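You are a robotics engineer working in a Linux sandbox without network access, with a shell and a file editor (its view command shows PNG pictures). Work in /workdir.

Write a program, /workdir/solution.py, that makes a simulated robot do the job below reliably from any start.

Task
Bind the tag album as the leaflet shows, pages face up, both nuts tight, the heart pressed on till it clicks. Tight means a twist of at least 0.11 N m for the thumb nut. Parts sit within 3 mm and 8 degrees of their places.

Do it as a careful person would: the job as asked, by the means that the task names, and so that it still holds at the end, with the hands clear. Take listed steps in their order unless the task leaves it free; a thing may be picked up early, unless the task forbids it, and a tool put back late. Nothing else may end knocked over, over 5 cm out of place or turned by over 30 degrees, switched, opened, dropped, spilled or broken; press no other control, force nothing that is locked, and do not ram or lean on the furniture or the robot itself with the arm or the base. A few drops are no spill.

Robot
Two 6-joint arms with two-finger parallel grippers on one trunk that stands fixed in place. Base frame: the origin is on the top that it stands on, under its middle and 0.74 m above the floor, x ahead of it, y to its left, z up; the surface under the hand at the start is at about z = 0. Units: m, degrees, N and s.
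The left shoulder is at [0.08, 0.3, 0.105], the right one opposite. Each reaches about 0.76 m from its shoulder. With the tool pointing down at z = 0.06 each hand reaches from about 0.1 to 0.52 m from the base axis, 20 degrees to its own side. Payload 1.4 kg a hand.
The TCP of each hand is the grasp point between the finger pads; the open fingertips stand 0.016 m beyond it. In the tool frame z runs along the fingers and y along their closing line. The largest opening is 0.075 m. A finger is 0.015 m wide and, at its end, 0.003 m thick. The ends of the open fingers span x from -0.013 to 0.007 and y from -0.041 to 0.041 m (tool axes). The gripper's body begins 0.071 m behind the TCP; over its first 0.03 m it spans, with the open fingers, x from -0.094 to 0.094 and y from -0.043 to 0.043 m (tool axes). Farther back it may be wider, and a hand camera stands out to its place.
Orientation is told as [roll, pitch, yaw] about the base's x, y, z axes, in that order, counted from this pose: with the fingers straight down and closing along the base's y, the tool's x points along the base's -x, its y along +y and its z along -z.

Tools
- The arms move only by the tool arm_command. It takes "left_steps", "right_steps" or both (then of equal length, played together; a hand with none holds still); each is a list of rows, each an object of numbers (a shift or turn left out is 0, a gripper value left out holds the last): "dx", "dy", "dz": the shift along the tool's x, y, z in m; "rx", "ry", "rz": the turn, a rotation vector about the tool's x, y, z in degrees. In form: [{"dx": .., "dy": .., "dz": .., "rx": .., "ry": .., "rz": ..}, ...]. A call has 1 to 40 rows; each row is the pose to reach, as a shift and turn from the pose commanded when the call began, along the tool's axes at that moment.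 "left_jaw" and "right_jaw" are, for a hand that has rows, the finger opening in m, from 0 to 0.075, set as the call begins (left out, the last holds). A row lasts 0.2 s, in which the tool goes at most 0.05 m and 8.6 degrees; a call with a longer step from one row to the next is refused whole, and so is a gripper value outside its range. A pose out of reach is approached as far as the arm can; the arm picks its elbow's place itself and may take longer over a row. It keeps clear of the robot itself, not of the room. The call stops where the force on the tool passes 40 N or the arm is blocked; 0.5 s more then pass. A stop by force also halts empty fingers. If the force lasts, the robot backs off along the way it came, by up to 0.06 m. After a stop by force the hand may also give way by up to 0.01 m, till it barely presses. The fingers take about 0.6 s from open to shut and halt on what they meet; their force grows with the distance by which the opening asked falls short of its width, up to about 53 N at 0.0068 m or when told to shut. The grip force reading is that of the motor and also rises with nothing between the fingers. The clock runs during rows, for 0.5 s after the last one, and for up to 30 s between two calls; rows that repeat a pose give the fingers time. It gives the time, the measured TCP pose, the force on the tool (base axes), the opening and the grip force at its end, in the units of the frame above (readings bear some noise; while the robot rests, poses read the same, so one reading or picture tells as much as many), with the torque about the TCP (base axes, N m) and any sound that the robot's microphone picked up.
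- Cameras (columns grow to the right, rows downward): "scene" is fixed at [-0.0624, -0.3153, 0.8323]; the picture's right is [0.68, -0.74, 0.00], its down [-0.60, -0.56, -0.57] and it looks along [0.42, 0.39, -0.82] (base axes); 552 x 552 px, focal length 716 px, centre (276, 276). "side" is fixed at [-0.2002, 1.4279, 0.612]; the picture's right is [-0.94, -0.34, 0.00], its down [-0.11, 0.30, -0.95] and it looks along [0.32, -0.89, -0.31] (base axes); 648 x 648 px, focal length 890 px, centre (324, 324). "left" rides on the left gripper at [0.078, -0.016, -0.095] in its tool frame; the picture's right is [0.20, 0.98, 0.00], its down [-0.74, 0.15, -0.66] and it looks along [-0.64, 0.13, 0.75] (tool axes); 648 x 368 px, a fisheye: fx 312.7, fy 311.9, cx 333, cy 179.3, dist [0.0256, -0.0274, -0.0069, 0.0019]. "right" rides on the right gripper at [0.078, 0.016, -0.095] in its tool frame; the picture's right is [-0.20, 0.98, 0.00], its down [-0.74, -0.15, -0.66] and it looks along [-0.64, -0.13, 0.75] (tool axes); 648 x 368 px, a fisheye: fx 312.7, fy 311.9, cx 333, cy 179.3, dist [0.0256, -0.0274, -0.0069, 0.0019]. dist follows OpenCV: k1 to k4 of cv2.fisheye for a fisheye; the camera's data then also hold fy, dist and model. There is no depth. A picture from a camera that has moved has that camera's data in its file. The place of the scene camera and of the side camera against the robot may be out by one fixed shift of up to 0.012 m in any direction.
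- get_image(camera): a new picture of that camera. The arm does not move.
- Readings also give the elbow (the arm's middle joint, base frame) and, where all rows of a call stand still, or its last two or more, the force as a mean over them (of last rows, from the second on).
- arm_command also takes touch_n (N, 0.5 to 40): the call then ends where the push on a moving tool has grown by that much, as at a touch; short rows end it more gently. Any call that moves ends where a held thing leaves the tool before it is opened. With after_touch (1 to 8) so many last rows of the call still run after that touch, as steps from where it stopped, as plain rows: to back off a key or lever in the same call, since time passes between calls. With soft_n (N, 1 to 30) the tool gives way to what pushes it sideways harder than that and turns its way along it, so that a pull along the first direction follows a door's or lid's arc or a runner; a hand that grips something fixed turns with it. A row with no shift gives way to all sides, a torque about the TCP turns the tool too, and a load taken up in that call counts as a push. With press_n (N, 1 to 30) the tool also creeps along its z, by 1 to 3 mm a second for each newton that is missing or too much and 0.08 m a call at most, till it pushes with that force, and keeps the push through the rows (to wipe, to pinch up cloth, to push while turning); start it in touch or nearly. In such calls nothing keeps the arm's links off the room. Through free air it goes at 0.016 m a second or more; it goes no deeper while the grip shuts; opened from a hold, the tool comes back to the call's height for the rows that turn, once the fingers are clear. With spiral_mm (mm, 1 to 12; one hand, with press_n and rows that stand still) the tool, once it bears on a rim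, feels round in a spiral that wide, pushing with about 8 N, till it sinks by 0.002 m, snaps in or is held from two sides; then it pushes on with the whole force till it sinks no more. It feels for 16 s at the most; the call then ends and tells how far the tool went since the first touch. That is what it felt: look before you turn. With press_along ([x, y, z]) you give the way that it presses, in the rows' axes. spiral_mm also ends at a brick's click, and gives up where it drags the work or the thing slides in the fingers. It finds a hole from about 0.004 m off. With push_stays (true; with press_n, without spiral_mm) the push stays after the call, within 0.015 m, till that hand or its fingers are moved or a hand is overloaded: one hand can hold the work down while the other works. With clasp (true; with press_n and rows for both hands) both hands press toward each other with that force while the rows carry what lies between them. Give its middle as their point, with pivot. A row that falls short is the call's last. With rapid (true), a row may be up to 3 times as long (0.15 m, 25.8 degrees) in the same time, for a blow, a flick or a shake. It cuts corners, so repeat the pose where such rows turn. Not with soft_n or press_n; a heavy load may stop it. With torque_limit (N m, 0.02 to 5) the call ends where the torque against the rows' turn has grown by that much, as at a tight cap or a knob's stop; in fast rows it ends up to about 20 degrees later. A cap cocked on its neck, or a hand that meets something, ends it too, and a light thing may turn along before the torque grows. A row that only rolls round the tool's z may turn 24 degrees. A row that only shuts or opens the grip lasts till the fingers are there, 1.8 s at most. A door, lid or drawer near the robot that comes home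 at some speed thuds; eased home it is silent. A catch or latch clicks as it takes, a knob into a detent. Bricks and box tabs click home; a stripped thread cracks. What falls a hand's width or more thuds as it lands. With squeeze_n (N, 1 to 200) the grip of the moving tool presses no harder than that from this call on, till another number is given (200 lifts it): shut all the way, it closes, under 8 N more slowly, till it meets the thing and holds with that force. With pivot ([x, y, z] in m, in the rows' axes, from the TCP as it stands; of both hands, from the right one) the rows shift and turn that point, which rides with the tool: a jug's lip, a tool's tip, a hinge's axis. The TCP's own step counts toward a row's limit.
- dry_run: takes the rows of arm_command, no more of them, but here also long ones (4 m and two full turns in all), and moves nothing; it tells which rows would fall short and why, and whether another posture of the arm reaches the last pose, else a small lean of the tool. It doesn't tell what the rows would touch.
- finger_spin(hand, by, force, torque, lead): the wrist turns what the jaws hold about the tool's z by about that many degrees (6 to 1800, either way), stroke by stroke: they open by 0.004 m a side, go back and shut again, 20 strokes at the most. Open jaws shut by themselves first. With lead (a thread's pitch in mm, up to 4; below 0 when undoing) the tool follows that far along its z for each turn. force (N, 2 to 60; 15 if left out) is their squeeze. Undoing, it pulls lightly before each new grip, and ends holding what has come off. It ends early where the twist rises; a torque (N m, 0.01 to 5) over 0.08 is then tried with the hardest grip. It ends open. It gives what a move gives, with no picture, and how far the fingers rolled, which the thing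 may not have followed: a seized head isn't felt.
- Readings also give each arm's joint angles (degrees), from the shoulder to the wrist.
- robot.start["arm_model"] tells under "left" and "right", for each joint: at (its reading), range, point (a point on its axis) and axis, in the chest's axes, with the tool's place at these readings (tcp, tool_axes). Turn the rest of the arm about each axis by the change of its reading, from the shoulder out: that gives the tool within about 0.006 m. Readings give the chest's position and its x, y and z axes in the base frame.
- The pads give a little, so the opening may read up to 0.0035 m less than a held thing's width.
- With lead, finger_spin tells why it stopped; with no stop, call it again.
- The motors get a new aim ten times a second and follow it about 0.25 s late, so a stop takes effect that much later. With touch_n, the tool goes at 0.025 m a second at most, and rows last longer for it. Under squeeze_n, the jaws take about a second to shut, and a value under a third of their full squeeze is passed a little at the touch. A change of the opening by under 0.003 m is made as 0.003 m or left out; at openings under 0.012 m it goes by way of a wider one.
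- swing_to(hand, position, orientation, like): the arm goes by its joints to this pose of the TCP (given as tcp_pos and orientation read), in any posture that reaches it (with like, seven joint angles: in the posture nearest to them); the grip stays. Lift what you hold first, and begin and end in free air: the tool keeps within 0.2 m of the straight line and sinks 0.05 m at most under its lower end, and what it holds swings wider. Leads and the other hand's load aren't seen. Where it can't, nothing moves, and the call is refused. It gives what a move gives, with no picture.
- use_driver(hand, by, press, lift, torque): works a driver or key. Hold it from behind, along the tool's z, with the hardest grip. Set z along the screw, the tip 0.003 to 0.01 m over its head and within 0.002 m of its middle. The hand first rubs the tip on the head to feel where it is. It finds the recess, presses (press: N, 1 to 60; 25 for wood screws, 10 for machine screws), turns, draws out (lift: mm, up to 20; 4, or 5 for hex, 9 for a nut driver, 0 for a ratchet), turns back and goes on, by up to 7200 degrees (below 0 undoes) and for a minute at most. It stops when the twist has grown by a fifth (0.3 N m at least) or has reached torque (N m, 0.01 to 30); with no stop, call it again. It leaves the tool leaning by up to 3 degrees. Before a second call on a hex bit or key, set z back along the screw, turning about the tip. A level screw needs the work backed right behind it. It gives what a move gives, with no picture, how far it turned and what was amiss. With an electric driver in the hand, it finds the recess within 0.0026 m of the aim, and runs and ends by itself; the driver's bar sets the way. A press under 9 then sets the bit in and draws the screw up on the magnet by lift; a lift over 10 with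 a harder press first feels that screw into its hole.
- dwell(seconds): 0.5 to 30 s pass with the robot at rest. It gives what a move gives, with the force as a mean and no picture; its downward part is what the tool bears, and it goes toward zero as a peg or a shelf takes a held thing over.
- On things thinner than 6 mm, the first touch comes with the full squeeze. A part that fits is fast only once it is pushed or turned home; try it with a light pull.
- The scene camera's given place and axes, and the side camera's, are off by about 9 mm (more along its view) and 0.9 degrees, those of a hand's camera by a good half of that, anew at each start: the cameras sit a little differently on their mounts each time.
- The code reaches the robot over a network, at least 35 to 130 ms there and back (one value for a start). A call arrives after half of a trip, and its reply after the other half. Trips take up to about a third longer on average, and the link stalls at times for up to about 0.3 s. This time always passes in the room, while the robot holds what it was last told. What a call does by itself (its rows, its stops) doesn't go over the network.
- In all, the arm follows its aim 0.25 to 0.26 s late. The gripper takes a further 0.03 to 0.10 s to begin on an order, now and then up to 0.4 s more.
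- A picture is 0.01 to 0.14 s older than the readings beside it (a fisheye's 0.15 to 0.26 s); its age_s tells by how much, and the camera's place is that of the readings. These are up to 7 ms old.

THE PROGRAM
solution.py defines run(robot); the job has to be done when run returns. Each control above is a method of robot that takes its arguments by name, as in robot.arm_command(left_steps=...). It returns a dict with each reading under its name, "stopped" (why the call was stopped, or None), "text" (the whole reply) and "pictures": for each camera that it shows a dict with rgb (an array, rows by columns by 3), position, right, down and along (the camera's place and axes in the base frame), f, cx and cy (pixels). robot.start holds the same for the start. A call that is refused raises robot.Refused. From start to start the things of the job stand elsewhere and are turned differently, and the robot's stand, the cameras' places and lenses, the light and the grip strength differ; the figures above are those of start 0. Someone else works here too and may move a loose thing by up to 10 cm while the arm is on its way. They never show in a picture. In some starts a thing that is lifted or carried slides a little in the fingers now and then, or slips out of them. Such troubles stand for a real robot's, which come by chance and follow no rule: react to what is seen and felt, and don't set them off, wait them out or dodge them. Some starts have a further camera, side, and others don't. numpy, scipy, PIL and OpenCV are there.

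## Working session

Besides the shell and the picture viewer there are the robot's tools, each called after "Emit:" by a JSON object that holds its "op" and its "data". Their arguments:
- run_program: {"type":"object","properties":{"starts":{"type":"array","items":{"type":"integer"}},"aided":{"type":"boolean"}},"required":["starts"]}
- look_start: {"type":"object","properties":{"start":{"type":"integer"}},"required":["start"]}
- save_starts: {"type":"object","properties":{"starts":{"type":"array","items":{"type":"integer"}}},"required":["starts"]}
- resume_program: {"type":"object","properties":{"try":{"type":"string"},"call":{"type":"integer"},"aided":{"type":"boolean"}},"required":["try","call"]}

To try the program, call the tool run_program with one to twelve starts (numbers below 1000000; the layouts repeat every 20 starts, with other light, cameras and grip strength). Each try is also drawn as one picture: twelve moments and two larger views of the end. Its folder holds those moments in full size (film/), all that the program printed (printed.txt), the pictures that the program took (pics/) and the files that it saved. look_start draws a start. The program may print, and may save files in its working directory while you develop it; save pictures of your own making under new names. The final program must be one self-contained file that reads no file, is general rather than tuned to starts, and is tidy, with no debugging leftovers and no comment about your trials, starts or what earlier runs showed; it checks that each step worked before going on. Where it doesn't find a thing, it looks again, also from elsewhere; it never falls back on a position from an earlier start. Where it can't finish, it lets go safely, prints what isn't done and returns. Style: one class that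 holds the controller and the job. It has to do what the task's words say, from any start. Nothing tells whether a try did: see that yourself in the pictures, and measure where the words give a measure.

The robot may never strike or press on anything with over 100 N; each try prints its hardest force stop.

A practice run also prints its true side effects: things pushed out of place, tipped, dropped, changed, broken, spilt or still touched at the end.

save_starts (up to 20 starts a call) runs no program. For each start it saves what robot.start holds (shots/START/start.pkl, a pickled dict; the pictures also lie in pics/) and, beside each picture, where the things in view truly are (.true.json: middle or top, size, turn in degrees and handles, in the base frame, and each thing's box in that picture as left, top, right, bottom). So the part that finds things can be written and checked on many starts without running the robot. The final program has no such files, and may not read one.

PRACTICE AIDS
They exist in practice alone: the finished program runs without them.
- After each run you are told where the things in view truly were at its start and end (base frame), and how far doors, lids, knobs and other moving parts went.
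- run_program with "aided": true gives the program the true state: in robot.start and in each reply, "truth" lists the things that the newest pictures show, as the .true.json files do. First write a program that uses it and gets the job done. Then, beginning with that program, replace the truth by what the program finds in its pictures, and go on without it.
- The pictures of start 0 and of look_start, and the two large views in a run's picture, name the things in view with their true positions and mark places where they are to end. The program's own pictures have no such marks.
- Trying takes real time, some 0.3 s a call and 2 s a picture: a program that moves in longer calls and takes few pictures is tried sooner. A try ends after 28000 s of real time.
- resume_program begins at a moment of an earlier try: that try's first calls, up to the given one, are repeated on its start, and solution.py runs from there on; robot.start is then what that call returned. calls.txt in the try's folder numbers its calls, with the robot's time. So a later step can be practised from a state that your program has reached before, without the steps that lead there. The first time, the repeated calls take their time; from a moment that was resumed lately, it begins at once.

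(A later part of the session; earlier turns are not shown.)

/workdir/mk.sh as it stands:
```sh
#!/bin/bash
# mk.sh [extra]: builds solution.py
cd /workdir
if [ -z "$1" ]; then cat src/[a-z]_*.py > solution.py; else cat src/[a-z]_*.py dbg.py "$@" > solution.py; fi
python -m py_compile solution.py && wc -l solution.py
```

```bash
cd /workdir && sed -n 1,560p src/e_job.py
```

```text
# ------------------------------------------------------------------- the job

TIP = 17.  # how far the fingertips stand beyond the TCP, with a mm to spare
BODY = np.array([(x, y, np.interp(x, (-100, 10, 106), (-55, -58, -97)))  # the fingers' roots and the camera
                 for x, y in product(np.linspace(-100, 106, 21), np.linspace(-46, 46, 9))])
WALL = -620.  # the room's wall to the right of the board
TRAVEL_HEIGHT = 100.  # of an empty hand's TCP, in the base frame
CLEARANCE = 13.  # under a load
OPEN_BY = (16, 9)  # how much wider than a part the fingers open to take it, if there is room and if not
SQUEEZE = 15  # N
PRESS = 30  # N, at the most, on the heart
SHAKE = (.9, -.8, .7, -.6, .5, -.42, .34, -.26, .18, -.1, 0, 0, 0)  # degrees; lets the joints' friction go
DIPS = np.array([(0, 0), (-.4, 0), (-.4, .8), (-.4, -.8), (.5, 0), (-1, 0), (.3, .8), (.3, -.8),  # places to try
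                 (-1, -.8), (-1, .8), (0, -1.6), (0, 1.6), (.9, 0), (0, 0)])
OPEN_PLACES = [frame(x, y) for x, y in product((45, 15, 75), (-85, 85, -115, 115))]  # to lay a part by
TRIES = 20  # for each step
FAR = (20, 14, 10, 6, 3, 2, 2)  # reaches of a fit, in pixels, for a part that may be well off
LEANS = (31, -47)  # the hand's steepest, with its camera high and low; from one to the other it tips a part over
TURNED = sigma(4, .5, 2, 12)  # how a part may lie whose heading is hard to tell
GUIDED = sigma(.5, 5, 6, .5)  # how a part may lie that the posts or the slot hold in place
THREADED = sigma(.45, 5, .5, .01)  # and a nut on its post
TIGHT = (.2, .14)  # N m beyond a free nut's twist: the aim, and the least that will do; 0.11 is asked for
JOINT_LAG = np.radians([.2, .35, .3, .3, .15, .1])  # by which friction holds moving joints back


def finger_points(opening):
    """Points all over the fingers, in the tool's frame."""
    ridges = fingers(opening) + [0, 0, TIP - FINGER_DEPTHS[0]]
    shares = np.linspace(0, 1, 5)[:, None, None, None, None]
    rings = ridges + shares * (np.roll(ridges, 1, 1) - ridges)
    return (rings[..., :-1, :] + shares[..., None] * np.diff(rings, axis=3)).reshape(-1, 3)


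def hand_points(opening):
    return np.vstack([finger_points(opening), BODY])


def grips(headings, depth, leans=(0,), shifts=(0,), middle=0.):
    """Poses of the tool on a part, plainest first, with the fingertips at a depth over its foot."""
    poses, skin = [], finger_points(0)
    for lean, shift, yaw in sorted(product(leans, shifts, headings), key=lambda g: 2 * abs(g[0]) + abs(g[1])):
        turned = frame(0, 0, 0, yaw, lean) @ DOWN
        pad = apply(turned, [0, 0, TIP - 3])
        poses.append(frame(middle - pad[0], shift - pad[1], depth - apply(turned, skin)[:, 2].min()) @ turned)
    return poses


def leaflet(points):
    """How high the leaflet, which leans behind the board, stands at these points."""
    return (points[:, 0] - 170) * 1.8


def headroom(points, height):
    """How far the points stay above the things, whose height is told by this function."""
    return (points[:, 2] - height(points)).min()


def free_grips(part, start, choice, opening, height):
    """Those grips, numbered and deepest first, that still get a hold when raised clear of the things around."""
    hand, free = np.vstack([hand_points(wide) for wide in np.linspace(opening, min(opening, part.width + 3), 3)]), []
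    for number, grip in enumerate(choice):
        rise = max(0, -.5 - headroom(apply(start @ grip, hand), height))
        if rise < part.play:
            free.append((round(rise), number, inv(start) @ raised(start, rise) @ grip))
    return [entry[1:] for entry in sorted(free)]


def either_way(*values):
    return [0] + [sign * value for value, sign in product(values, (-1, 1))]


def make_part(name, shape, pose, width, marks, **traits):
    """A loose part. It has grips to fit it with, and spare grips to take it to one of its stands."""
    usual = dict(rests=[np.eye(4)],  # how it lies on a level top: right side up, then fallen over
                 waist=(0, 0, 0),  # where it is gripped when it has fallen over
                 headings=range(-180, 180, 10),  # at which it is sought
                 is_round=False,
                 rolls=(),  # by which it may lean sideways on something
                 spread=sigma(4, 2, 2, 5),  # how far it may be from where it is expected
                 slide=sigma(1.5, 1.5, 3, 2),  # how far it may slide in the fingers
                 glare=0,  # how much of its colour it may lose where it shines
                 blur=0,  # a slide that is too small to tell
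                 play=3,  # how much higher than planned it may be gripped
                 glimpsed=False,  # whether it has only been seen from afar
                 setbacks=0,
                 used=[],  # poses of the tool with which it has been taken
                 likely=[],  # poses that it may have fallen into
                 missed=[])  # poses at which it turned out not to be
    return Record(name=name, shape=shape, pose=pose, width=width, marks=marks, **{**usual, **traits})


def make_strips():
    """The last strip is held by its upper half: the fingers may not reach under it on the stack."""
    shape, leans = strip_shape(), either_way(12, 24)
    stands = [place @ frame(yaw=yaw) for yaw, place in product((0, 180), STRIP_SEATS)]
    stands += [place @ frame(yaw=yaw) for yaw, place in product((0, 180, 90, -90), OPEN_PLACES)]
    return [make_part('spine strip', shape, seat, 16, POSTS * [0, 1, 0], headings=range(-90, 90, 5), play=1.5 - depth,
                      rolls=(-50, -25, 25, 50),
                      grips=grips((90, -90), depth, leans, either_way(14)),
                      spare=grips((90, -90), depth, leans, either_way(14, 28, 42)), stands=stands)
            for seat, depth in zip(STRIP_SEATS, (-2.5, -2.5, -2.5, .5))]


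def make_sheets():
    choice, spare = (grips((90, -90), -2, either_way(12, 24), either_way(20, 38, *more)) for more in ([], [46]))
    stands = [seat @ frame(yaw=yaw) for yaw, seat in product((0, 90, -90, 180), SHEET_SEATS)]
    stands += [frame(-65, y, SEAT, yaw) for y, yaw in product((-125, -160), (90, -90))]  # across the strips' rails
    traits = dict(play=2.8, grips=choice, spare=spare, stands=stands)
    shapes = {name + ' page': sheet_shape(colour, 3.5, tag_marks(tags)) for name, (colour, tags) in PAGES.items()}
    shapes['front cover'] = sheet_shape(KRAFT, COVER_LABEL, [(put(box(5.7, 9.2), *SLOT), DARK)])
    return [make_part(name, shapes[name], seat, 56, POSTS, **traits) for name, seat in zip(shapes, SHEET_SEATS)]


def make_nuts():
    """A nut may fall on its top or on its side."""
    around, shape = range(-180, 180, 30), nut_shape()
    traits = dict(rests=[np.eye(4)] + [laid(shape, frame(pitch=pitch)) for pitch in (180, 90)], waist=(0, 0, 7),
                  is_round=True, headings=[0], spread=sigma(4, .4, 1, .01), slide=sigma(.4, 1.5, 1, .01),
                  blur=.8, glare=.4, twists=[], started=False,
                  grips=grips(around, 3), spare=grips(around, 3, (0, -12, -24)),
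                  stands=[place @ frame(yaw=yaw) for place, yaw in product(OPEN_PLACES, either_way(90))])
    return [make_part('thumb nut', shape, None, 20, np.zeros((1, 3)), **traits) for _ in POSTS]


def make_heart():
    """It may fall on its face, or come to stand on its lobes or on a straight edge.

    Its last spare grips take it by such an edge and the opposite lobe.
    """
    shape, leans, edge = heart_shape(), either_way(13, 26, 39), 45.6
    rests = [HEART_REST] + [laid(shape, frame(pitch=pitch) @ frame(yaw=yaw))
                            for pitch, yaw in ((180, 0), (90, 0), (90, 90 + edge), (90, -90 - edge))]
    slanted = [frame(1.4, -3.5 * side, 0, edge * side) @ grip for grip in grips((0, 180), 2, leans) for side in (1, -1)]
    return make_part('heart', shape, None, 27, np.array([[0, 3.5, -PEG], [0, -3.5, -PEG]]),
                     rests=rests, waist=(5, 0, 4.5), spread=TURNED, slide=sigma(.6, 1.2, 3, 2), blur=1, glare=.75,
                     grips=grips((0, 180), 2, either_way(13, 26), middle=5),
                     spare=grips((0, 180), 2, leans, middle=5) + slanted,
                     stands=[place @ frame(yaw=yaw) for place, yaw in product(OPEN_PLACES, either_way(45, 90))])


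def paced(poses, stride):
    """Rows through these poses, eased in and out, at most a stride apart."""
    steps = [gap(a, b) for a, b in zip(poses, poses[1:])]
    marks = np.cumsum([0] + [max(norm(s[:3]) / stride, np.degrees(norm(s[3:])) / 7.5, 1e-3) for s in steps])
    count = int(np.ceil(marks[-1] * np.pi / 2))
    places = np.interp(marks[-1] * (1 - np.cos(np.arange(1, count) * np.pi / count)) / 2, marks, range(len(poses)))
    return [nudge(poses[int(place)], steps[int(place)] * (place % 1)) for place in places] + poses[-1:]


def shaken(pose, size):
    """Rows that rock the tool about its TCP, less and less."""
    axis = pose[:3, :3] @ [1, 1, 0] + [0, 0, 1.5]
    return [nudge(pose, np.r_[0, 0, 0, axis * np.radians(angle * size)]) for angle in SHAKE]


def misfit(part, goal):
    """How far the part's holes or its peg lie beside those of the goal, and how far above them."""
    miss = apply(part.pose, part.marks) - apply(goal, part.marks)
    return norm(miss[:, :2], axis=1).max(), miss[abs(miss[:, 2]).argmax(), 2]


def hangs(part):
    """How high the higher of a flat part's holes is."""
    return apply(part.pose, part.marks)[:, 2].max()


def rest_of(part):
    """That one of its ways to lie which is nearest to how the part is turned."""
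    return max(part.rests, key=lambda rest: rest[2, :3] @ part.pose[2, :3])


def plan_of(part):
    """The frame of the surface on which the part lies."""
    return part.pose @ inv(rest_of(part))


def is_small(part):
    return len(part.rests) > 1


def may_be_upset(part):
    return part.setbacks > 0 and is_small(part)


def stands_round(part, rest):
    """Whether the part, lying in this way, is the same from all sides."""
    return part.is_round and tilt(rest) < 45


def footprint(part, margin):
    """A grid over the part's ground plan and a margin around it."""
    half = abs(corners(part.shape)[:, :2]).max(0) + margin
    return lift(np.array(list(product(*(np.linspace(-side, side, int(side / 2) + 2) for side in half)))), 0)


def dropped(part, plan, height):
    """The pose in which a part comes to rest over a place of the ground plan, given the height of things."""
    patch = footprint(part, -3)
    x, y, z = linprog([0, 0, 1], -patch - [0, 0, 1], -height(apply(plan, patch)), bounds=(None, None)).x
    return plan @ frame(z=z, pitch=-np.degrees(np.arctan(x)), roll=np.degrees(np.arctan(y))) @ part.rests[0]


class Setback(Exception):
    """A step has not worked."""


def posture(arm, read):
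    """The joint angles for a pose, or for one a little nearer the shoulder if it is just out of reach."""
    inward = np.r_[arm.chain.points[1] - read[:3, 3], 0, 0, 0]
    for share in (0, .02, .05):
        joints = inverse(arm.chain, nudge(read, share * inward))
        if joints is not None:
            return joints
    raise Setback('a place is out of reach')


def over(arm, read):
    """A pose at travel height over this one."""
    return eased(arm.chain, raised(read, max(0, TRAVEL_HEIGHT - read[2, 3])))


class AlbumBinder:
    """Holds the robot, what is known of the kit, and the steps of the job."""

    def __init__(self, robot):
        self.robot = robot
        chest = frame(*np.array(robot.start['chest position']) * 1000)
        chest[:3, :3] = np.transpose(robot.start['chest axes'])
        self.arms = [Record(name=name, side=side, chain=make_chain(robot.start['arm_model'][name], chest),
                            mount=None, held=None, grip=None, source=None, engaged=None, parked=False,
                            sightings=[], errors=np.zeros(len(ERROR_SIGMA)), free_twists=[.07] * 5)
                     for name, side in (('left', 1), ('right', -1))]
        self.take_readings(robot.start)
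        for arm in self.arms:
            arm.aim = arm.read
        self.origin = None  # the board's pose in the base frame
        self.clicked = False

        self.board = Record(shape=board_shape(), pose=np.eye(4))
        self.nest = Record(shape=nest_shape(), pose=NEST)
        self.fixed = [self.board, self.nest, Record(shape=fittings_shape(), pose=np.eye(4))]
        self.back = Record(shape=sheet_shape(KRAFT, 3.5, tag_marks(PAGES['green'][1]), False), pose=NEST)
        self.posts = Record(shape=posts_shape(), pose=NEST)
        self.strips, self.sheets, self.nuts, self.heart = make_strips(), make_sheets(), make_nuts(), make_heart()
        self.cover = self.sheets[-1]
        self.things = [*self.fixed, self.back, self.posts, *self.strips, *self.sheets, *self.nuts, self.heart]

    # ---- where the hands are

    def take_readings(self, reply):
        for arm in self.arms:
            roll, pitch, yaw = reply[arm.name + '_orientation']
            arm.read = frame(*np.array(reply[arm.name + '_tcp_pos']) * 1000, yaw, pitch, roll) @ DOWN
            arm.joints = np.radians(reply[arm.name + '_joint angles'])[JOINTS]
            arm.opening = reply[arm.name + '_gripper_width'] * 1000

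    def learn(self, arm, tool):
        """Learns from a sighting of the tool how the arm's readings err."""
        terms, error = error_terms(arm.chain, arm.joints), gap(arm.read, self.origin @ tool)
        arm.sightings.append(Record(joints=arm.joints, terms=terms, error=error))
        noise = sigma(.7, .5, .15, .2)
        slopes = np.vstack([seen.terms / noise[:, None] for seen in arm.sightings])
        errors = np.concatenate([seen.error / noise for seen in arm.sightings])
        arm.errors = np.linalg.solve(slopes.T @ slopes + np.diag(ERROR_SIGMA ** -2), slopes.T @ errors)

    def reading_error(self, arm, joints):
        """The learnt error, and near the last sighting also what that left unexplained."""
        error = error_terms(arm.chain, joints) @ arm.errors
        for last in arm.sightings[-1:]:
            nearness = np.exp(-norm(np.degrees(joints - last.joints) / 40) ** 2)
            error += nearness * (last.error - last.terms @ arm.errors)
        return error

    def tool(self, arm):
        """Where the tool truly is."""
        return inv(self.origin) @ nudge(arm.read, self.reading_error(arm, arm.joints))

    def as_read(self, arm, tool):
        """What the readings will be with the tool truly at this pose."""
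        true = self.origin @ tool
        read = nudge(true, -self.reading_error(arm, arm.joints))
        for _ in range(2):
            read = nudge(true, -self.reading_error(arm, posture(arm, read)))
        return read

    # ---- moving

    @staticmethod
    def rows(arm, poses):
        """The poses as steps from the aim. Turns go on past half a circle."""
        steps = [np.zeros(6)]
        for pose in poses:
            step = untwist(inv(arm.aim) @ pose) * np.repeat([.001, 180 / np.pi], 3)
            if norm(step[3:] - steps[-1][3:]) > 180:
                step[3:] *= 1 - 360 / norm(step[3:])
            steps.append(step)
        return {arm.name + '_steps': [dict(zip(('dx', 'dy', 'dz', 'rx', 'ry', 'rz'), s.tolist())) for s in steps[1:]]}

    def command(self, arm, poses, opening=None, **options):
        """Runs through poses given as readings. Gives the last reply."""
        if opening is not None:
            options[arm.name + '_jaw'] = min(opening, 75) / 1000
        arm.parked = False
        for first in range(0, len(poses), 40):
            some = poses[first:first + 40]
            reply = self.robot.arm_command(**self.rows(arm, some), **options)
            self.take_readings(reply)
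            self.clicked |= any(sound in (reply.get('heard') or '') for sound in ('snap', 'click'))
            if reply['stopped'] or 'out of reach' in reply['text']:
                arm.aim = arm.read
                break
            arm.aim = some[-1]
        return reply

    def route(self, arm, read):
        """Poses up from where the hand is, across by the joints, and down to a pose."""
        start, end = (posture(arm, over(arm, pose)) for pose in (arm.aim, read))
        return [arm.aim, *(over(arm, forward(arm.chain, joints)[0]) for joints in np.linspace(start, end, 10)), read]

    def settle(self, arm, poses, shake, opening=None, free=True):
        """Runs through the poses and rocks to rest. In free air, the next move makes up for what it ends short."""
        reply = self.command(arm, poses + shaken(poses[-1], shake), opening)
        if reply['stopped']:
            raise Setback(f"the {arm.name} arm was stopped: {reply['stopped']}")
        if norm(gap(poses[-1], arm.read)[:3]) > 25:
            raise Setback(f'the {arm.name} arm has fallen short')
        short = gap(arm.aim, arm.read)
        arm.aim = nudge(arm.aim, free * short * (1 if norm(short[:3]) > 2.5 else .5))

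    def travel(self, arm, read, opening=None):
        """Takes the tool over the kit to a pose given as a reading."""
        self.settle(arm, paced(self.route(arm, read), 36), .8, opening)

    def carry(self, arm, tool):
        """Takes the tool to a true pose, with its load a finger's width over whatever lies on the way."""
        read, height = self.as_read(arm, tool), self.terrain(arm.held, 12)
        load = np.vstack([hand_points(arm.held.width), apply(inv(arm.grip), footprint(arm.held, 0))])
        poses, needs = [], []
        for joints in np.linspace(posture(arm, arm.aim), posture(arm, read), 40):
            poses.append(forward(arm.chain, joints)[0])
            points = apply(inv(self.origin) @ nudge(poses[-1], self.reading_error(arm, joints)), load)
            needs.append(poses[-1][2, 3] + CLEARANCE + (np.maximum(height(points), NUT_HEIGHT) - points[:, 2]).max())
        places = np.array(poses)[:, :2, 3]
        levels = [np.max(needs - norm(places - place, axis=1)) for place in places]
        across = [eased(arm.chain, raised(pose, level - pose[2, 3])) for pose, level in zip(poses, levels)]
        self.settle(arm, paced([arm.aim, *across, read], 20), .8)

    def approach(self, arm, tool, stride):
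        return paced([arm.aim, self.as_read(arm, tool)], stride)

    def move(self, arm, tool, shake=1., stride=8):
        """Takes the tool straight to a true pose near by."""
        self.settle(arm, self.approach(arm, tool, stride), shake)

    def rise(self, arm, height):
        self.settle(arm, paced([arm.aim, eased(arm.chain, raised(arm.read, height))], 12), .5)

    def guide(self, arm, goal, stride=2):
        """Takes the held part straight to a pose where it may touch something, and looks."""
        self.settle(arm, self.approach(arm, goal @ arm.grip, stride), .6, free=False)
        self.look(arm)

    def push(self, arm):
        """Presses straight down, ever harder, till it clicks. Lets up, but not so far as to lift what is held."""
        start = arm.aim
        for depth in np.arange(3, 6 + 2 * PRESS, 3):
            reply = self.command(arm, shaken(raised(start, -depth), .4))
            if self.clicked or reply['stopped'] or norm(reply[arm.name + '_force']) > PRESS:
                break
        self.command(arm, paced([arm.aim, raised(start, -min(depth, 7))], 3))

    def park(self, arm):
        """Takes the arm aside, but keeps it well off the wall."""
        if not arm.parked:
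            y = 300 * arm.side if self.origin is None else max(390 * arm.side, self.origin[1, 3] + WALL + 130)
            self.travel(arm, frame(275, y, 165, (y - 300 * arm.side) / 6, -12) @ DOWN)
            arm.parked = True

    def clear_for(self, arm):
        for other in self.arms:
            if other is not arm:
                self.park(other)

    # ---- seeing

    def known(self, *without):
        return [t for t in self.things if t.pose is not None and not any(t is other for other in without)]

    def picture(self, arm):
        """A view from the arm's camera. The first clear one also tells how the camera sits on the tool."""
        view = make_view(self.robot.get_image(camera=arm.name)['pictures'][arm.name])
        if arm.mount is None:
            mount, share = fit_fingers(view, inv(arm.read) @ view.pose, arm.opening)
            if share < .6:
                raise Setback(f'the {arm.name} camera does not show the fingers clearly')
            arm.mount = mount
        hide_hand(view, arm.mount, arm.opening)
        return view

    def locate(self, arm, view, near, unsure=None):
        """Corrects the view's pose by the things at rest, of which one may have been moved. Tells if it worked.

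        The last tries do without those loose things that have had the most say.
        """
        def settle_on(pose):
            view.pose = pose
            if arm.held:
                arm.held.pose = pose @ inv(arm.mount) @ inv(arm.grip)

        resting, expected, fixed = self.known(arm.held, unsure), view.pose, len(self.fixed)
        for attempt, rough in enumerate((False, True, False, False) if near else (True,)):
            settle_on(expected)
            if rough:
                settle_on(inv(fit_patches(view, resting)) @ expected)
            spread = CAMERA_SIGMA if rough else sigma(3, 3, .6, .6)
            shift, agree, visible = fit(view, self.known(), resting, view.pose, spread, (7, 4, 2.5, 2))
            trusted = np.arange(len(resting)) != fixed + np.argmax(visible[fixed:] - 1.8 * agree[fixed:])
            if (agree[trusted].sum() > max(17, .55 * visible[trusted].sum())
                    and agree[:fixed].sum() > .4 * visible[:fixed].sum() - 4):
                settle_on(inv(shift) @ view.pose)
                return True
            if attempt:
                del resting[fixed + np.argmax(agree[fixed:])]
        settle_on(expected)
        return False

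    def look(self, arm, unsure=None):
        """A picture that tells where the tool is, and how a held part sits in it."""
        view = self.picture(arm)
        view.pose = self.tool(arm) @ arm.mount
        if arm.held and arm.opening < arm.held.width - 6:
            raise Setback(f'the {arm.held.name} is not in the fingers')
        if not self.locate(arm, view, len(arm.sightings) > 1, unsure):
            raise Setback(f'the {arm.name} camera cannot make out the kit')
        self.learn(arm, view.pose @ inv(arm.mount))
        if arm.held:
            self.check_grip(arm, view)
        return view

    def check_grip(self, arm, view):
        """Sees whether the held part has slid. A small part's edges may be faint, and its distance tells little."""
        part, expected = arm.held, arm.held.pose
        if not (self.follow(view, part) or self.refit(view, part, .3 * part.slide, (3, 2), .35)
                or is_small(part) and mismatch(view, self.known(part), part) < .25):
            raise Setback(f'the {part.name} has shifted in the fingers')
        slid, ray = gap(expected, part.pose), expected[:3, 3] - view.pose[:3, 3]
        if norm(np.cross(slid[:3], ray)) / norm(ray) + 12 * norm(slid[3:]) < part.blur:
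            part.pose = expected
        arm.grip = inv(part.pose) @ view.pose @ inv(arm.mount)

    def refit(self, view, part, spread, reaches=(10, 6, 3, 2, 2), least=.55, pivot=None):
        """Corrects a part's pose by the picture. Gives the share of its edges that agree, if it is there."""
        pivot = part.pose if pivot is None else pivot
        shift, (agree,), (visible,) = fit(view, self.known(), [part], pivot, spread, reaches)
        if agree < least * max(visible, 14):
            return 0
        part.pose = shift @ part.pose
        return agree / visible

    def follow(self, view, part):
        """Like refit, for a part that may have slid or tipped."""
        return self.refit(view, part, part.slide, (5, 3, 2, 2)) or self.refit(view, part, 3.3 * part.slide, FAR)

    def see(self, view, part):
        """Like refit, for a loose part. One that rests on the board or on a seat is taken to lie just so."""
        rest, plan = rest_of(part), plan_of(part)
        spread = (part.spread if rest is part.rests[0] else TURNED) * ([1, 1, 1, 2, 5, 1] if tilt(plan) > 8 else 1)
        share = self.refit(view, part, spread, least=.3 if may_be_upset(part) else .55, pivot=plan)
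        if share and may_be_upset(part):
            share += .42 - 2.5 * mismatch(view, self.known(part), part)
        if share < .55 or not looks_like(view, self.known(part), part):
            return 0
        plan = part.pose @ inv(rest)
        for level in (0, SEAT):
            if tilt(plan) < 3 and abs(plan[2, 3] - level) < 1.6:
                flat = frame(*plan[:2, 3], level, heading(plan))
                part.pose = flat @ rest
                self.refit(view, part, np.minimum(spread, sigma(2, .02, .02, 2)), (4, 2), pivot=flat)
        return share

    def find_board(self):
        album = self.nest.shape + self.back.shape
        for (x, y, yaw), arm in product(((300, 250, -70), (260, 130, -40), (380, 280, -50)), self.arms):
            self.travel(arm, frame(x, y * arm.side, 150, yaw * arm.side, -6) @ DOWN, 75)
            try:
                view = self.picture(arm)
            except Setback:
                continue
            camera = view.pose = arm.read @ arm.mount
            for pose in spot(view, album, frame(z=11), range(-40, 41, 8), [], overhead(350, 0, 600, 900, 2.5)):
                view.pose = NEST @ inv(pose) @ camera
                if self.locate(arm, view, False):
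                    yaw = heading(camera @ inv(view.pose))
                    x, y, _ = camera[:3, 3] - apply(frame(yaw=yaw), view.pose[:3, 3])
                    self.origin = frame(x, y, 11, yaw)
                    self.learn(arm, view.pose @ inv(arm.mount))
                    return
            self.park(arm)
        raise Setback('the kit board is nowhere to be seen')

    def scan(self, arm, place, parts, anywhere=True):
        """Takes the arm to where its camera has a place of the board well in view, and seeks these parts.

        After each setback it looks from another side, and at a part that leans steeply from well round it.
        """
        target = apply(self.origin, [*place, 0])
        toward = (target - arm.chain.points[0])[:2]
        short = norm(toward) - np.clip(norm(toward) - 30, 190, 370)
        steep = any(part.pose is not None and tilt(plan_of(part)) > 35 for part in parts)
        aside = arm.side * (-60 if steep else (0, -20, -60, 20)[sum(part.setbacks for part in parts) % 4])
        yaw = np.degrees(np.arctan2(toward[1], toward[0])) + aside
        x, y, _ = target - apply(frame(yaw=yaw), [short, 0, 0])
        try:
            self.clear_for(arm)
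            self.travel(arm, over(arm, frame(max(x, 200), y, 135, yaw, np.clip(5 - short / 6, -25, 0)) @ DOWN), 75)
            view = self.look(arm, *parts[:1])
        except Setback:
            return False
        return all([self.search(view, part, anywhere) for part in parts])

    @staticmethod
    def choose(part, poses, judge):
        """Gives the part that pose, as corrected by the judge, which is judged best, or none. Tells the verdict."""
        verdicts = [(0, None)]
        for part.pose in poses:
            verdicts.append((judge(), part.pose))
        verdict, part.pose = max(verdicts, key=lambda one: one[0])
        return verdict

    def guesses(self, view, part, others, by_edges, height):
        """Poses in which a part may lie, on the board, on other things or rolled against them."""
        camera, rest, poses = view.pose[:3, 3], part.rests[0], []
        for pose in spot(view, part.shape, rest, part.headings, others, overhead(-15, 0, 342, 620, 1.5), by_edges):
            plan = pose @ inv(rest)
            for level in (-11, 0, SEAT, 15, 22, 29, 36):
                x, y, _ = plan[:3, 3] + (camera - plan[:3, 3]) * level / (camera[2] - part.shape[-1].high)
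                place = frame(x, y, 0, heading(plan))
                lying = dropped(part, place, height)
                if abs(lying[2, 3] - rest[2, 3] - level) < 4.5:
                    poses.append(lying)
                if level == 0 and tilt(lying @ inv(rest)) > 2:
                    poses.append(pose)
                if level == 0 and height(apply(place, footprint(part, 5))).max() > 3:
                    poses += [place @ frame(z=part.width / 2 * np.sin(np.radians(abs(roll))), pitch=roll)
                              for roll in part.rolls]
        return poses + [pose @ part.rests[1] for pose in poses if part.is_round and may_be_upset(part)]

    def upsets(self, view, part):
        """Poses in which a small part may lie, any way up, wherever the picture has a stray patch of its colour."""
        height, levels, poses = self.terrain(part, 3), np.arange(-11., POST_TOP + 1), []
        for pixel in stains(view, self.known(part), part):
            ray = ground(view, np.tile(pixel, (len(levels), 1)), levels[:, None] + 7)
            for (x, y, _), level, top in zip(ray, levels, height(ray)):
                if -.5 < top - level <= .5:
                    poses += [frame(x, y, top, yaw) @ rest for rest in part.rests
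                              for yaw in range(0, 360, 360 if stands_round(part, rest) else 36)]
        return poses

    def leanings(self, part, height):
```

```bash
cd /workdir && sed -n 561,1103p src/e_job.py; cat src/f_run.py
```

```text
        """Poses in which a sheet stands on a long edge and leans on the album."""
        patch, poses = footprint(part, 0), []
        for side, lean, y in product((1, -1), (38, 50, 62), range(-66, 67, 12)):
            rest = laid(part.shape, frame(pitch=side * lean))
            outward = (self.posts.pose @ frame(side * x, y) @ rest for x in range(20, 70))
            poses += islice((pose for pose in outward if headroom(apply(pose, patch), height) > -1), 1)
        return poses

    def likelihood(self, view, part, height, former):
        """Corrects a part's guessed pose, and tells how well that explains the picture and rests on something.

        In doubt the part lies in its former way.
        """
        share, rest, plan = self.see(view, part), rest_of(part), plan_of(part)
        base = apply(plan, footprint(part, -1))
        room = base[:, 2] - height(base)
        if share:
            share -= .15 * lacks_holes(view, self.known(), part)
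        if share < .62 or np.percentile(room, 40) < -2.5 or room.min() > 4:
            return 0
        if part.pose[0, 3] > 156 or doubles(view, self.known(part), part):
            return 0
        if stands_round(part, rest) and is_near(view, part):  # upside down, a nut shows its narrow collar
            share -= .35 * ((collar_sign(view, plan @ frame(z=NUT_HEIGHT)) < .6) != (rest is part.rests[0]))
        share -= .02 * np.clip(-np.percentile(room, 8), 0, 4) + .04 * (tilt(plan) > 12) + .12 * (rest is not former)
        return share * .8 ** sum(norm(gap(pose, part.pose)[:3]) < 3 for pose in part.missed)

    def search(self, view, part, anywhere=True):
        """Seeks a part in this picture, first on the open board. Tells whether it was found."""
        height, verdict, poses = self.terrain(part), 0, part.likely
        former = part.rests[0] if part.pose is None else rest_of(part)
        ways = [lambda: self.guesses(view, part, self.known(part, self.board), False, height),
                lambda: self.guesses(view, part, self.known(part), True, height),
                lambda: self.guesses(view, part, [], False, height)]
        if may_be_upset(part):
            ways.insert(0, lambda: self.upsets(view, part))
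        if part.setbacks and part.width > 50:
            ways.append(lambda: self.leanings(part, height))
        for way in ways if anywhere else ways[:1]:
            if verdict < (1.15 if may_be_upset(part) else .85):
                poses = poses + [part.pose] * (part.pose is not None) + way()
                verdict, poses = self.choose(part, poses, lambda: self.likelihood(view, part, height, former)), []
        part.glimpsed = not (verdict and is_near(view, part))
        return verdict > 0

    def survey(self, parts, anywhere=True):
        """Looks over the board, from one place after another, till all these parts are found."""
        for places in (((40, 90), (20, -40)), ((-70, 170), (110, 0), (-90, -20), (90, 210))):
            for arm, (x, y) in product(self.arms, places):
                missing = [part for part in parts if part.pose is None]
                if missing or len(arm.sightings) < 2:
                    self.scan(arm, (x, y * arm.side), missing, anywhere)

    def seek(self, part):
        """Finds a lost part, first around the hand that was at work, and makes sure of it from near by."""
        for arm in self.arms:
            if part.pose is None and not arm.parked:
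                self.scan(arm, self.tool(arm)[:2, 3], [part])
        self.survey([part])
        found = part.pose
        if found is None:
            raise Setback(f'the {part.name} is nowhere to be seen')
        for arm in sorted(self.arms, key=lambda arm: -arm.side * (self.origin @ found)[1, 3]):
            part.pose = found
            if self.scan(arm, found[:2, 3], [part]) and norm(gap(found, part.pose)[:2]) < 40:
                part.glimpsed = False
                return
        part.missed = [*part.missed, found]
        raise Setback(f'the {part.name} is not where it was seen')

    # ---- planning

    def terrain(self, part, margin=1):
        """A function that tells how high the things, other than this part, stand around given points."""
        area = overhead(0, 0, 400, 660, 1)
        drawing = draw(area, self.known(part))
        heights = cv2.dilate(drawing.heights[drawing.faces], np.ones((2 * margin + 1,) * 2))

        def height(points):
            beside = np.interp(abs(points[:, 1]), (304, 305, 340, 380), (-11, 66, 66, 115))
            kit = pick(heights, project(area, apply(inv(area.pose), points)), -11)
            return np.max([kit, leaflet(points), beside], 0)
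        return height

    def free_stands(self, part):
        """Its poses on those of its stands where nothing else is in the part's way, the nearest first."""
        height, patch = self.terrain(part), footprint(part, 11)
        free = [stand @ rest_of(part) for stand in part.stands if headroom(apply(stand, patch), height) > -.5]
        return sorted(free, key=lambda stand: norm(gap(stand, part.pose)[:2]))

    def reaches(self, arm, tool, room):
        """Whether the arm has this much leeway at a pose and just above it, with its wrist off the leaflet."""
        try:
            read = self.as_read(arm, tool)
            wrist = apply(inv(self.origin), [knuckle(arm.chain, posture(arm, read))])
        except Setback:
            return False
        return headroom(wrist, leaflet) > 0 and all(leeway(arm.chain, raised(read, up)) > room for up in (25, 0))

    def keeps_clear(self, arm, tool, opening):
        """Whether the way to a pose, and a little around it, keeps the robot clear of itself."""
        self.clear_for(arm)
        read, margin = self.as_read(arm, tool), 6 + max(0, opening - arm.opening) / 2
        try:
            poses = self.route(arm, read)[1:]
        except Setback:
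            return False
        around = [frame(-6) @ read, read @ frame(y=margin), read @ frame(y=-margin)]
        poses += around + [raised(pose, 30) for pose in around]
        return 'every row is in reach' in self.robot.dry_run(**self.rows(arm, poses))['text']

    def sweep(self, arm, seat):
        """The longest run of headings, clockwise, through which the arm can roll the tool over a nut's seat."""
        def tool(yaw):
            return seat @ frame(z=24, yaw=yaw) @ DOWN

        outward = apply(self.origin, seat[:3, 3]) - arm.chain.points[0]
        middle = np.degrees(np.arctan2(outward[1], outward[0])) - heading(self.origin)
        runs = groupby(middle - 7.5 * np.arange(-15, 16), lambda yaw: self.reaches(arm, tool(yaw), 2))
        run = max((list(yaws) for reached, yaws in runs if reached), key=len, default=[])
        while run and not all(self.keeps_clear(arm, tool(yaw), 36) for yaw in (run[0], run[len(run) // 2], run[-1])):
            run = run[2:-2]
        return np.array(run)

    def way(self, part, start, ends, choice, arms, openings=None, height=None):
        """An arm, a grip, an opening and one of the ends with which the part can be carried from the start.

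        A grip that has been tried twice at this place gives way to the others, and is given up after four times.
        """
        def uses(entry):
            return sum(norm(gap(start @ entry[1], used) / sigma(6, 6, 6, 8)) < 1 for used in part.used) // 2

        height, tried = height or self.terrain(part), set()
        for opening in openings or np.add(part.width, OPEN_BY):
            free = free_grips(part, start, choice, opening, height)[:80]
            free = sorted((entry for entry in free if uses(entry) < 2), key=uses)
            for room, (number, grip), arm in product((12, 4), free, arms):
                if (arm.name, number) in tried or not self.reaches(arm, start @ grip, room):
                    continue
                roomy = (end for end in ends if headroom(apply(end @ grip, BODY), height) > 0)
                end = next((end for end in roomy if self.reaches(arm, end @ grip, room)), None)
                if end is not None:
                    if all(self.keeps_clear(arm, place @ grip, opening) for place in (start, end)):
                        return Record(arm=arm, grip=grip, opening=opening, end=end)
                    tried.add((arm.name, number))
        return None

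    # ---- handling

    def take(self, part, way, rise=22):
        """Looks at the part once more, grips it and lifts it."""
        if way is None:
            raise Setback(f'the {part.name} is out of reach')
        arm, grip, part.used = way.arm, way.grip, [*part.used, part.pose @ way.grip]
        self.travel(arm, self.as_read(arm, raised(part.pose @ grip, 25)), way.opening)
        for _ in range(5):
            view = self.look(arm)
            if not self.see(view, part):
                part.missed = [*part.missed, part.pose]
                self.search(view, part)
                raise Setback(f'the {part.name} is not where it was seen')
            miss = untwist(inv(self.tool(arm)) @ part.pose @ grip)
            if norm(miss[:2]) < 1.2 and abs(miss[2]) < .7:
                break
            self.move(arm, part.pose @ grip, .8)
        if may_be_upset(part):
            seen = part.pose
            if self.search(view, part) and part.pose[:3, 2] @ seen[:3, 2] < .9:
                raise Setback(f'the {part.name} lies otherwise than it seemed')
            part.pose, part.glimpsed = seen, False
        self.command(arm, [arm.aim] * 6, 0, squeeze_n=SQUEEZE)
        tool = self.tool(arm)
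        if not -6 < arm.opening - part.width < 2:
            part.glimpsed = True
            self.command(arm, [arm.aim] * 4, way.opening)
            raise Setback(f'the fingers have not closed on the {part.name}')
        middle = apply(inv(tool) @ part.pose, apply(grip, [0, 0, TIP - 3]))
        arm.held, arm.source, arm.engaged = part, part.pose, None if rise else part.pose
        arm.grip = inv(part.pose) @ tool @ frame(y=middle[1])  # the fingers have centred it
        if rise:
            self.move(arm, raised(tool, rise))
        self.look(arm)

    def let_go(self, arm):
        """Opens the fingers a little and lifts them clear."""
        part, arm.held = arm.held, None
        self.command(arm, [arm.aim] * 4, part.width + 12)
        self.rise(arm, 35)

    def check(self, arm, part, place):
        """Sees how a part lies that should be at this place."""
        part.pose = place
        view = self.look(arm, part)
        if not (self.choose(part, [place, *part.likely], lambda: self.refit(view, part, GUIDED, (6, 4, 3, 2, 2))) > .65
                or self.choose(part, [place], lambda: self.refit(view, part, GUIDED, FAR) or self.follow(view, part))
                or self.search(view, part)):
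            raise Setback(f'the {part.name} is not where it was put')

    def release(self, arm):
        """Lets go of a part on its posts or in its slot, and checks on it."""
        part = arm.held
        self.let_go(arm)
        self.check(arm, part, arm.engaged)

    def lay_by(self, arm, stand):
        """Puts the held part down on a stand."""
        lowest = apply(stand @ arm.grip, hand_points(arm.held.width + 12))[:, 2].min()
        down = raised(stand @ arm.grip, max(.5, 1 - lowest))
        self.carry(arm, raised(down, 15))
        self.settle(arm, self.approach(arm, down, 4), .5, free=False)
        arm.held.pose = stand
        self.let_go(arm)

    def shove(self, part, choice, distance=44):
        """Pushes a part, with the shut fingers, to where there is room, if possible for one of these grips."""
        height, with_part, plan, courses = self.terrain(part), self.terrain(None), plan_of(part), []
        foot, touches = apply(plan, footprint(part, -1)), grips((90, -90, 180, 0), 0, either_way(12, 24))
        for yaw in heading(plan) + np.arange(0, 360, 90):
            course = frame(*plan[:2, 3], 0, yaw)
            shifts = np.linspace(0, distance, 11)[:, None] * course[:3, 0]
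            ahead = [(height(foot + shift) - foot[:, 2]).max() for shift in shifts]
            clutter = np.mean(height(apply(plan, footprint(part, 10)) + shifts[-1]) != 0)
            edge = apply(inv(course), foot)
            behind = course @ frame(*edge[edge[:, 0] < edge[:, 0].min() + 2].mean(0) - [12, 0, 0])
            if max(ahead) < max(0, ahead[0]) + 2.5:
                end = frame(*shifts[-1]) @ part.pose
                courses.append((clutter + (self.way(part, end, [end], choice, self.arms) is None), behind, shifts))
        for _, behind, shifts in sorted(courses, key=lambda entry: entry[0]):
            way = self.way(part, behind, [behind @ frame(distance)], touches, self.arms, [0],
                           lambda points: np.max([with_part(points), *(height(points + s) for s in shifts)], 0))
            if way:
                arm = way.arm
                self.travel(arm, self.as_read(arm, raised(behind @ way.grip, 30)), 0)
                self.look(arm)
                self.move(arm, behind @ way.grip)
                self.command(arm, self.approach(arm, way.end @ way.grip, 6), touch_n=12)
                self.move(arm, raised(frame(*-shifts[1]) @ self.tool(arm), 30), .5)
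                return

    def fetch(self, part, ends, arms, choice=None, spare=None):
        """Takes the part with a grip that suits one of the ends, by way of a stand if need be."""
        choice, spare = choice or part.grips, spare or part.spare
        way = self.way(part, part.pose, ends, choice, arms)
        if way is None:
            suitable = (stand for stand in self.free_stands(part) if self.way(part, stand, ends, choice, arms))
            for stand in islice(suitable, 20):
                detour = self.way(part, part.pose, [stand], spare, self.arms)
                if detour:
                    self.take(part, detour)
                    self.lay_by(detour.arm, stand)
                    way = self.way(part, part.pose, ends, choice, arms)
                    break
            else:
                part.missed, part.glimpsed = [*part.missed, part.pose], True
                self.shove(part, spare)
        self.take(part, way)
        return way.arm, way.end

    def set_upright(self, part):
        """Tips a part that has fallen over back, by nearly a quarter turn at a time."""
        for _ in range(4):
            rest = rest_of(part)
            if rest is part.rests[0]:
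                return
            middle, _, height = apply(rest, part.waist)
            depth = max(1.5, height - 4.5)
            steep = [grips([yaw], depth, [lean], middle=middle)[0] for yaw, lean in zip((0, 180), LEANS)]
            around = range(0, 360, 30 if stands_round(part, rest) else 180)
            spare = grips(around, depth, either_way(13, 26), middle=middle)
            tipped = inv(rest) @ laid(part.shape, frame(pitch=LEANS[1] - LEANS[0]) @ rest)
            ends = [stand @ tipped for stand in self.free_stands(part)]
            self.lay_by(*self.fetch(part, ends, self.arms, list(inv(rest) @ steep), list(inv(rest) @ spare)))
            self.seek(part)
        raise Setback(f'the {part.name} does not stay upright')

    def bring(self, arm, goal):
        """Carries the held part to a little above the goal, and looks."""
        self.carry(arm, raised(goal, 10) @ arm.grip)
        return self.look(arm)

    def align(self, arm, goal, within=.6):
        """Brings the held part to the goal, in free air."""
        for attempt in range(8):
            self.move(arm, goal @ arm.grip)
            self.look(arm)
            beside, above = misfit(arm.held, goal)
            if beside < within + .09 * attempt and abs(above) < 1.3:
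                return
        raise Setback(f'the {arm.held.name} does not come to rest over its place')

    def insert(self, arm, hover, drop, enough):
        """Aligns the held part in the air and lowers it. Where it lands on a rim, it is tried a little aside."""
        drift = np.zeros(2)
        for offset in 1.5 * DIPS[:8]:
            aim = frame(*offset) @ hover
            self.align(arm, aim)
            self.guide(arm, frame(*-drift, -drop) @ aim)
            if misfit(arm.held, hover)[1] < -enough:
                return
            drift = .8 * drift + .5 * gap(aim, arm.held.pose)[:2]
            self.move(arm, raised(self.tool(arm), 6), .5)
        raise Setback(f'the {arm.held.name} does not go into its place')

    def thread(self, arm, goal):
        """Dips the held part past the posts' ledge. Where it catches, it is lifted and dipped a little aside."""
        high, low = (raised(goal, LEDGE + rise - goal[2, 3]) for rise in (2.5, -5.5))
        drift = np.zeros(2)
        for number, offset in enumerate(DIPS):
            if hangs(arm.held) < LEDGE - 1.2:
                return
            if number:
                self.guide(arm, frame(*offset - drift) @ high)
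            self.guide(arm, frame(*offset - drift) @ low)
            drift = .8 * drift + .5 * (gap(goal, arm.held.pose)[:2] - offset)
        raise Setback(f'the {arm.held.name} catches on the posts')

    def lower(self, arm, goal, floor):
        """Slides the held part down the posts, till it lies or the fingertips are down to the floor."""
        for _ in range(3):
            tips = apply(goal @ arm.grip, hand_points(arm.held.width))[:, 2].min()
            low = raised(goal, max(0, floor - tips))
            if abs(misfit(arm.held, low)[1]) > 2.2:
                self.guide(arm, low, 4)

    def press(self, part, goal, height):
        """Presses with the shut fingers on the top, at this height, of a part that is almost home."""
        way = self.way(part, goal, [goal], grips(either_way(45, 90), height, (0, -12, -24)), self.arms, [0])
        if way is None:
            raise Setback(f'the {part.name} is out of reach')
        arm, touch = way.arm, way.grip
        poised = raised(goal @ touch, max(0, misfit(part, goal)[1]) + 2)
        self.travel(arm, self.as_read(arm, raised(poised, 15)), 0)
        self.look(arm, part)
        self.move(arm, poised)
        self.push(arm)
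        self.rise(arm, 38)
        self.command(arm, [arm.aim] * 3, 45)
        self.check(arm, part, goal)

    def start_thread(self, arm, tip):
        """Sets the held nut on a post's tip. Once the thread has taken it, lifting it would lift the album."""
        view, nut = self.bring(arm, raised(tip, 10)), arm.held
        if collar_sign(view, nut.pose @ frame(z=NUT_HEIGHT)) > .45:
            flip = nut.rests[1]
            nut.pose, arm.grip, arm.source = nut.pose @ flip, inv(flip) @ arm.grip, arm.source @ flip
            raise Setback('the thumb nut is upside down')
        self.align(arm, raised(tip, 10), .7)
        arm.engaged = tip
        for _ in range(3):
            self.guide(arm, raised(tip, -1.5))
            beside, above = misfit(arm.held, tip)
            if beside < 1.6 and above < 2:
                break

    def roll(self, arm, seat, headings, heights):
        """Rows that roll the tool over a nut's seat, each ahead by what the joints' friction holds back."""
        reads = [self.as_read(arm, seat @ frame(z=z, yaw=yaw) @ DOWN) for yaw, z in zip(headings, heights)]
        joints = np.array([posture(arm, read) for read in reads])
        ahead = JOINT_LAG * np.tanh(np.gradient(np.degrees(joints), axis=0) / .15)
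        return [nudge(read, forward(arm.chain, at)[1] @ step) for read, at, step in zip(reads, joints, ahead)]

    def straddle(self, arm, nut, seat, yaw):
        """Brings the open fingers round a nut on its post, with their tips above the cover's label."""
        for attempt in range(6):
            view, before = self.look(arm, nut), nut.pose
            nut.pose = seat @ frame(z=(inv(seat) @ before)[2, 3])
            if self.refit(view, nut, THREADED, (8, 5, 3, 2, 2), .5):
                nut.started |= misfit(nut, seat)[1] < 4.5
            elif not nut.started:
                nut.pose = None
                raise Setback('the thumb nut has come off its post')
            tool = seat @ frame(z=TIP + max(nut.pose[2, 3] - seat[2, 3] + 4, COVER_LABEL + 1.8), yaw=yaw) @ DOWN
            miss = gap(self.tool(arm), tool)
            if norm(miss[:2]) < 1.3 + .1 * attempt and abs(miss[2]) < 1.1 + .1 * attempt:
                return
            self.move(arm, tool, .8)
        raise Setback('the fingers do not come to rest round the thumb nut')

    def stroke(self, arm, nut, seat, headings, length=40):
        """Turns the gripped nut, so many rows at a time, till it holds; lets go and rolls back.

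        Gives the twists with which it has held, beyond that of a free nut.
        """
        height, twists = self.tool(arm)[2, 3] - seat[2, 3], []
        rows = self.roll(arm, seat, headings, height - np.linspace(.3, 1, len(headings)))
        for done in range(length, len(rows) + length, length):
            reply = self.command(arm, rows[done - length:done])
            reading, free = reply[arm.name + '_wrist_torque'][2], np.median(arm.free_twists)
            if reading > free + .09:
                twists.append(reading - free)
            else:
                arm.free_twists.append(reading)
            if reply['stopped'] or len(twists) == 3:
                break
        arm.held = None
        self.command(arm, [arm.aim] * 3, nut.width + 14)
        if reply['stopped']:
            raise Setback(f"the {arm.name} arm was stopped: {reply['stopped']}")
        back = headings[:done][::-1]
        self.settle(arm, self.roll(arm, seat, back, height + 3 * np.sin(np.linspace(.1, np.pi, len(back))) ** .3), .8)
        return twists

    # ---- the steps

    def stack(self, part, level):
        """Puts a strip or a sheet on the posts, with its foot at this height."""
        is_strip = part.width < 20
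        places = [frame(POSTS[0, 0], 0, level, yaw) for yaw in (0, 180)] if is_strip else [frame(z=level)]
        ends = [self.posts.pose @ place for place in places]
        goal, lying = min(ends, key=lambda end: misfit(part, end)[0]), min(level + 4, LEDGE - 1)
        if misfit(part, goal)[0] > 3 or hangs(part) > POST_TOP - 3:
            arm, goal = self.fetch(part, ends, self.arms)
            caught = [raised(goal, LEDGE - level - abs(roll) * .7) @ frame(roll=roll) for roll in (0, 7, -7)]
            part.likely = [goal, raised(goal, POST_TOP - level), *caught]
            hover = raised(goal, POST_TOP + 2.5 - level)
            self.bring(arm, hover)
            self.insert(arm, hover, 7.2, 4.5)
        elif hangs(part) > lying:
            way = self.way(part, part.pose, [goal], part.grips, self.arms)
            self.take(part, way, 0)
            arm = way.arm
        else:
            arm = None
        if arm:
            arm.engaged = goal
            self.thread(arm, goal)
            self.lower(arm, goal, min(level + 6, LEDGE - 1.5) if is_strip else level - 3)
            self.release(arm)
        if misfit(part, goal)[0] > 2.5 or hangs(part) > lying:
            raise Setback(f'the {part.name} does not lie flat on the stack')
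        part.pose = goal if is_strip else frame(*part.pose[:2, 3], level, heading(part.pose))

    def fasten(self, nut, post):
        """Sets a nut on a post and screws it down till it is tight."""
        seat = frame(*apply(self.posts.pose, post)[:2], STACK_TOP)
        sweeps = {arm.name: self.sweep(arm, seat) for arm in self.arms}
        arms = sorted(self.arms, key=lambda arm: -len(sweeps[arm.name]))
        arms = [arm for arm in arms if len(sweeps[arm.name]) > max(6, .6 * len(sweeps[arms[0].name]))]
        if not arms:
            raise Setback('the post is out of reach')
        if nut.started or misfit(nut, seat)[0] < 4:
            arm, headings = arms[0], sweeps[arms[0].name]
            self.clear_for(arm)
            self.travel(arm, self.as_read(arm, nut.pose @ frame(z=45, yaw=headings[0]) @ DOWN), nut.width + 14)
        else:
            arm, _ = self.fetch(nut, [seat @ frame(yaw=yaw) for yaw in (0, 90, -90, 180)], arms)
            headings = sweeps[arm.name]
            arm.grip = frame(yaw=headings[0] - heading(arm.grip @ DOWN)) @ arm.grip  # the nut is round
            nut.likely = [raised(seat, POST_TOP - 1 - STACK_TOP)]
            self.start_thread(arm, nut.likely[0])
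            self.stroke(arm, nut, seat, headings)
        for _ in range(500 // len(headings)):
            self.straddle(arm, nut, seat, headings[0])
            near, tries = misfit(nut, seat)[1] < 3.4, len(nut.twists) // 3
            if near and tries and np.mean(sorted(nut.twists)[-3:]) >= np.interp(tries, (2, 5), TIGHT):
                self.rise(arm, 35)
                return
            self.command(arm, [arm.aim] * 6, 0, squeeze_n=45 + 6 * tries if near else SQUEEZE)
            if arm.opening < COLLAR * 1.5:
                self.command(arm, [arm.aim] * 3, nut.width + 14)
                nut.pose, nut.started = None, False
                raise Setback('the thumb nut has come off its post')
            twists = self.stroke(arm, nut, seat, headings, 3 if near else 40)
            nut.twists = nut.twists + twists if near else []
        raise Setback('the thumb nut does not come tight')

    def pin(self, heart):
        """Sets the heart's peg into the cover's slot and presses it on."""
        slot = frame(*SLOT, SHEET + COVER_LABEL)
        goal = self.cover.pose @ slot
        beside, above = misfit(heart, goal)
        if beside > 4 or not self.clicked and (beside > 3 or above > PEG - 1.5):
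            arm, _ = self.fetch(heart, [goal], self.arms)
            self.refit(self.bring(arm, raised(goal, PEG + 6)), self.cover, sigma(1, .3, .3, 1), (4, 3, 2))
            goal, self.clicked = self.cover.pose @ slot, False
            heart.likely = [goal, raised(goal, 3)]
            self.insert(arm, raised(goal, PEG + 3), 8, 4.6)
            arm.engaged = goal
            self.command(arm, [arm.aim] * 3, 0, squeeze_n=55)
            self.push(arm)
            self.release(arm)
        if not self.clicked:
            self.press(heart, goal, HEART_HEIGHT)
        if not self.clicked or misfit(heart, goal)[0] > 4:
            raise Setback('the heart has not clicked home')

    def recover(self):
        """Frees the hands and lifts them. A part that is on its posts or in its slot is let go there."""
        for arm in self.arms:
            part = arm.held
            if part and arm.opening < part.width - 6:
                arm.held = part.pose = None
            elif part and arm.engaged is not None:
                self.release(arm)
            elif part:
                stands = [s for s in self.free_stands(part) if self.reaches(arm, s @ arm.grip, 3)]
                self.lay_by(arm, (stands + [arm.source])[0])
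                part.glimpsed = True
            if arm.read[2, 3] < TRAVEL_HEIGHT - 30:
                self.travel(arm, over(arm, arm.aim))

    def persist(self, step, part, *details):
        """Tries a step till it has worked."""
        for attempt in range(TRIES):
            try:
                if attempt:
                    self.recover()
                if part.pose is None or part.glimpsed:
                    self.seek(part)
                self.set_upright(part)
                return step(part, *details)
            except (Setback, self.robot.Refused) as setback:
                part.setbacks += 1
                print(f'Setback: {setback}.')
        raise Setback(f'the {part.name} could not be put in its place')

    def withdraw(self):
        """Lets go of whatever is held and takes both hands aside."""
        for _ in range(TRIES):
            try:
                self.recover()
                for arm in self.arms:
                    self.park(arm)
                return
            except (Setback, self.robot.Refused) as setback:
                print(f'Setback: {setback}.')

    def run(self):
        steps = []
        for number, (strip, sheet) in enumerate(zip(self.strips, self.sheets)):
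            level = SHEET + number * (STRIP + SHEET)
            steps += [(self.stack, strip, level), (self.stack, sheet, level + STRIP)]
        steps += [(self.fasten, nut, post) for nut, post in zip(self.nuts, POSTS)] + [(self.pin, self.heart)]
        try:
            self.find_board()
            self.survey([*self.nuts, self.heart], False)
            while steps:
                self.persist(*steps[0])
                del steps[0]
        except (Setback, self.robot.Refused) as setback:
            print(f'Stopping: {setback}.')
        self.withdraw()
        print('Not in place: ' + ', '.join(step[1].name for step in steps) + '.' if steps else 'The album is bound.')


def run(robot):
    AlbumBinder(robot).run()
```

```bash
cd /workdir && ./mk.sh ex10.py && cp -r src src_v11 && cat ex10.py && cat z6.py && cat z4.py
```

```text
1966 solution.py
VERBOSE=False
def main(b):
    b.run()
import pickle,numpy as np,glob,sys,re
for run in sorted(sum((glob.glob(f'runs/{p}_*') for p in sys.argv[1:]),[])):
    try: C=pickle.load(open(run+'/calls.pkl','rb'))
    except Exception: continue
    for n,k,kw,o in C:
        if k!='arm_command': continue
        L=[l for l in o['text'].split('\n') if not l.startswith(('left_','right_','chest','t:','left joints allow','right joints allow','heard')) and 'held thing left' not in l and 'changed by as much' not in l]
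        if L:
            st=kw.get('left_steps') or kw['right_steps']; print(run[5:],n,len(st),bool(o['stopped']),' / '.join(L)[:230].replace('approached as far as the arm can','').replace('(1 is at the shoulder)',''))
import pickle,numpy as np,glob,sys
for run in sorted(sum((glob.glob(f'runs/{p}_*') for p in sys.argv[1:]),[])):
    try: C=[c for c in pickle.load(open(run+'/calls.pkl','rb')) if c[1]=='arm_command']
    except Exception: continue
    for i,(n,k,kw,o) in enumerate(C):
        if o.get('heard') and 'snap' in o['heard']:
            arm='left' if 'left_steps' in kw else 'right'
            j=max(m for m in range(i) if C[m][2].get(arm+'_jaw')==0)
            z=lambda m:C[m][3][arm+'_tcp_pos'][2]*1000; z0=z(j)
            print(run[5:],arm[0],'steps',i-j,'F %.0f'%o[arm+'_force'][2],'dz',[round(z(m)-z0,1) for m in range(i-1,min(i+4,len(C)-2))],'F',[C[m][3][arm+'_force'][2] for m in range(i+1,min(i+4,len(C)-2))],'dxy',np.round((np.array(C[i+1][3][arm+'_tcp_pos'])-C[j][3][arm+'_tcp_pos'])[:2]*1000,1),o[arm+'_orientation'][1])
```

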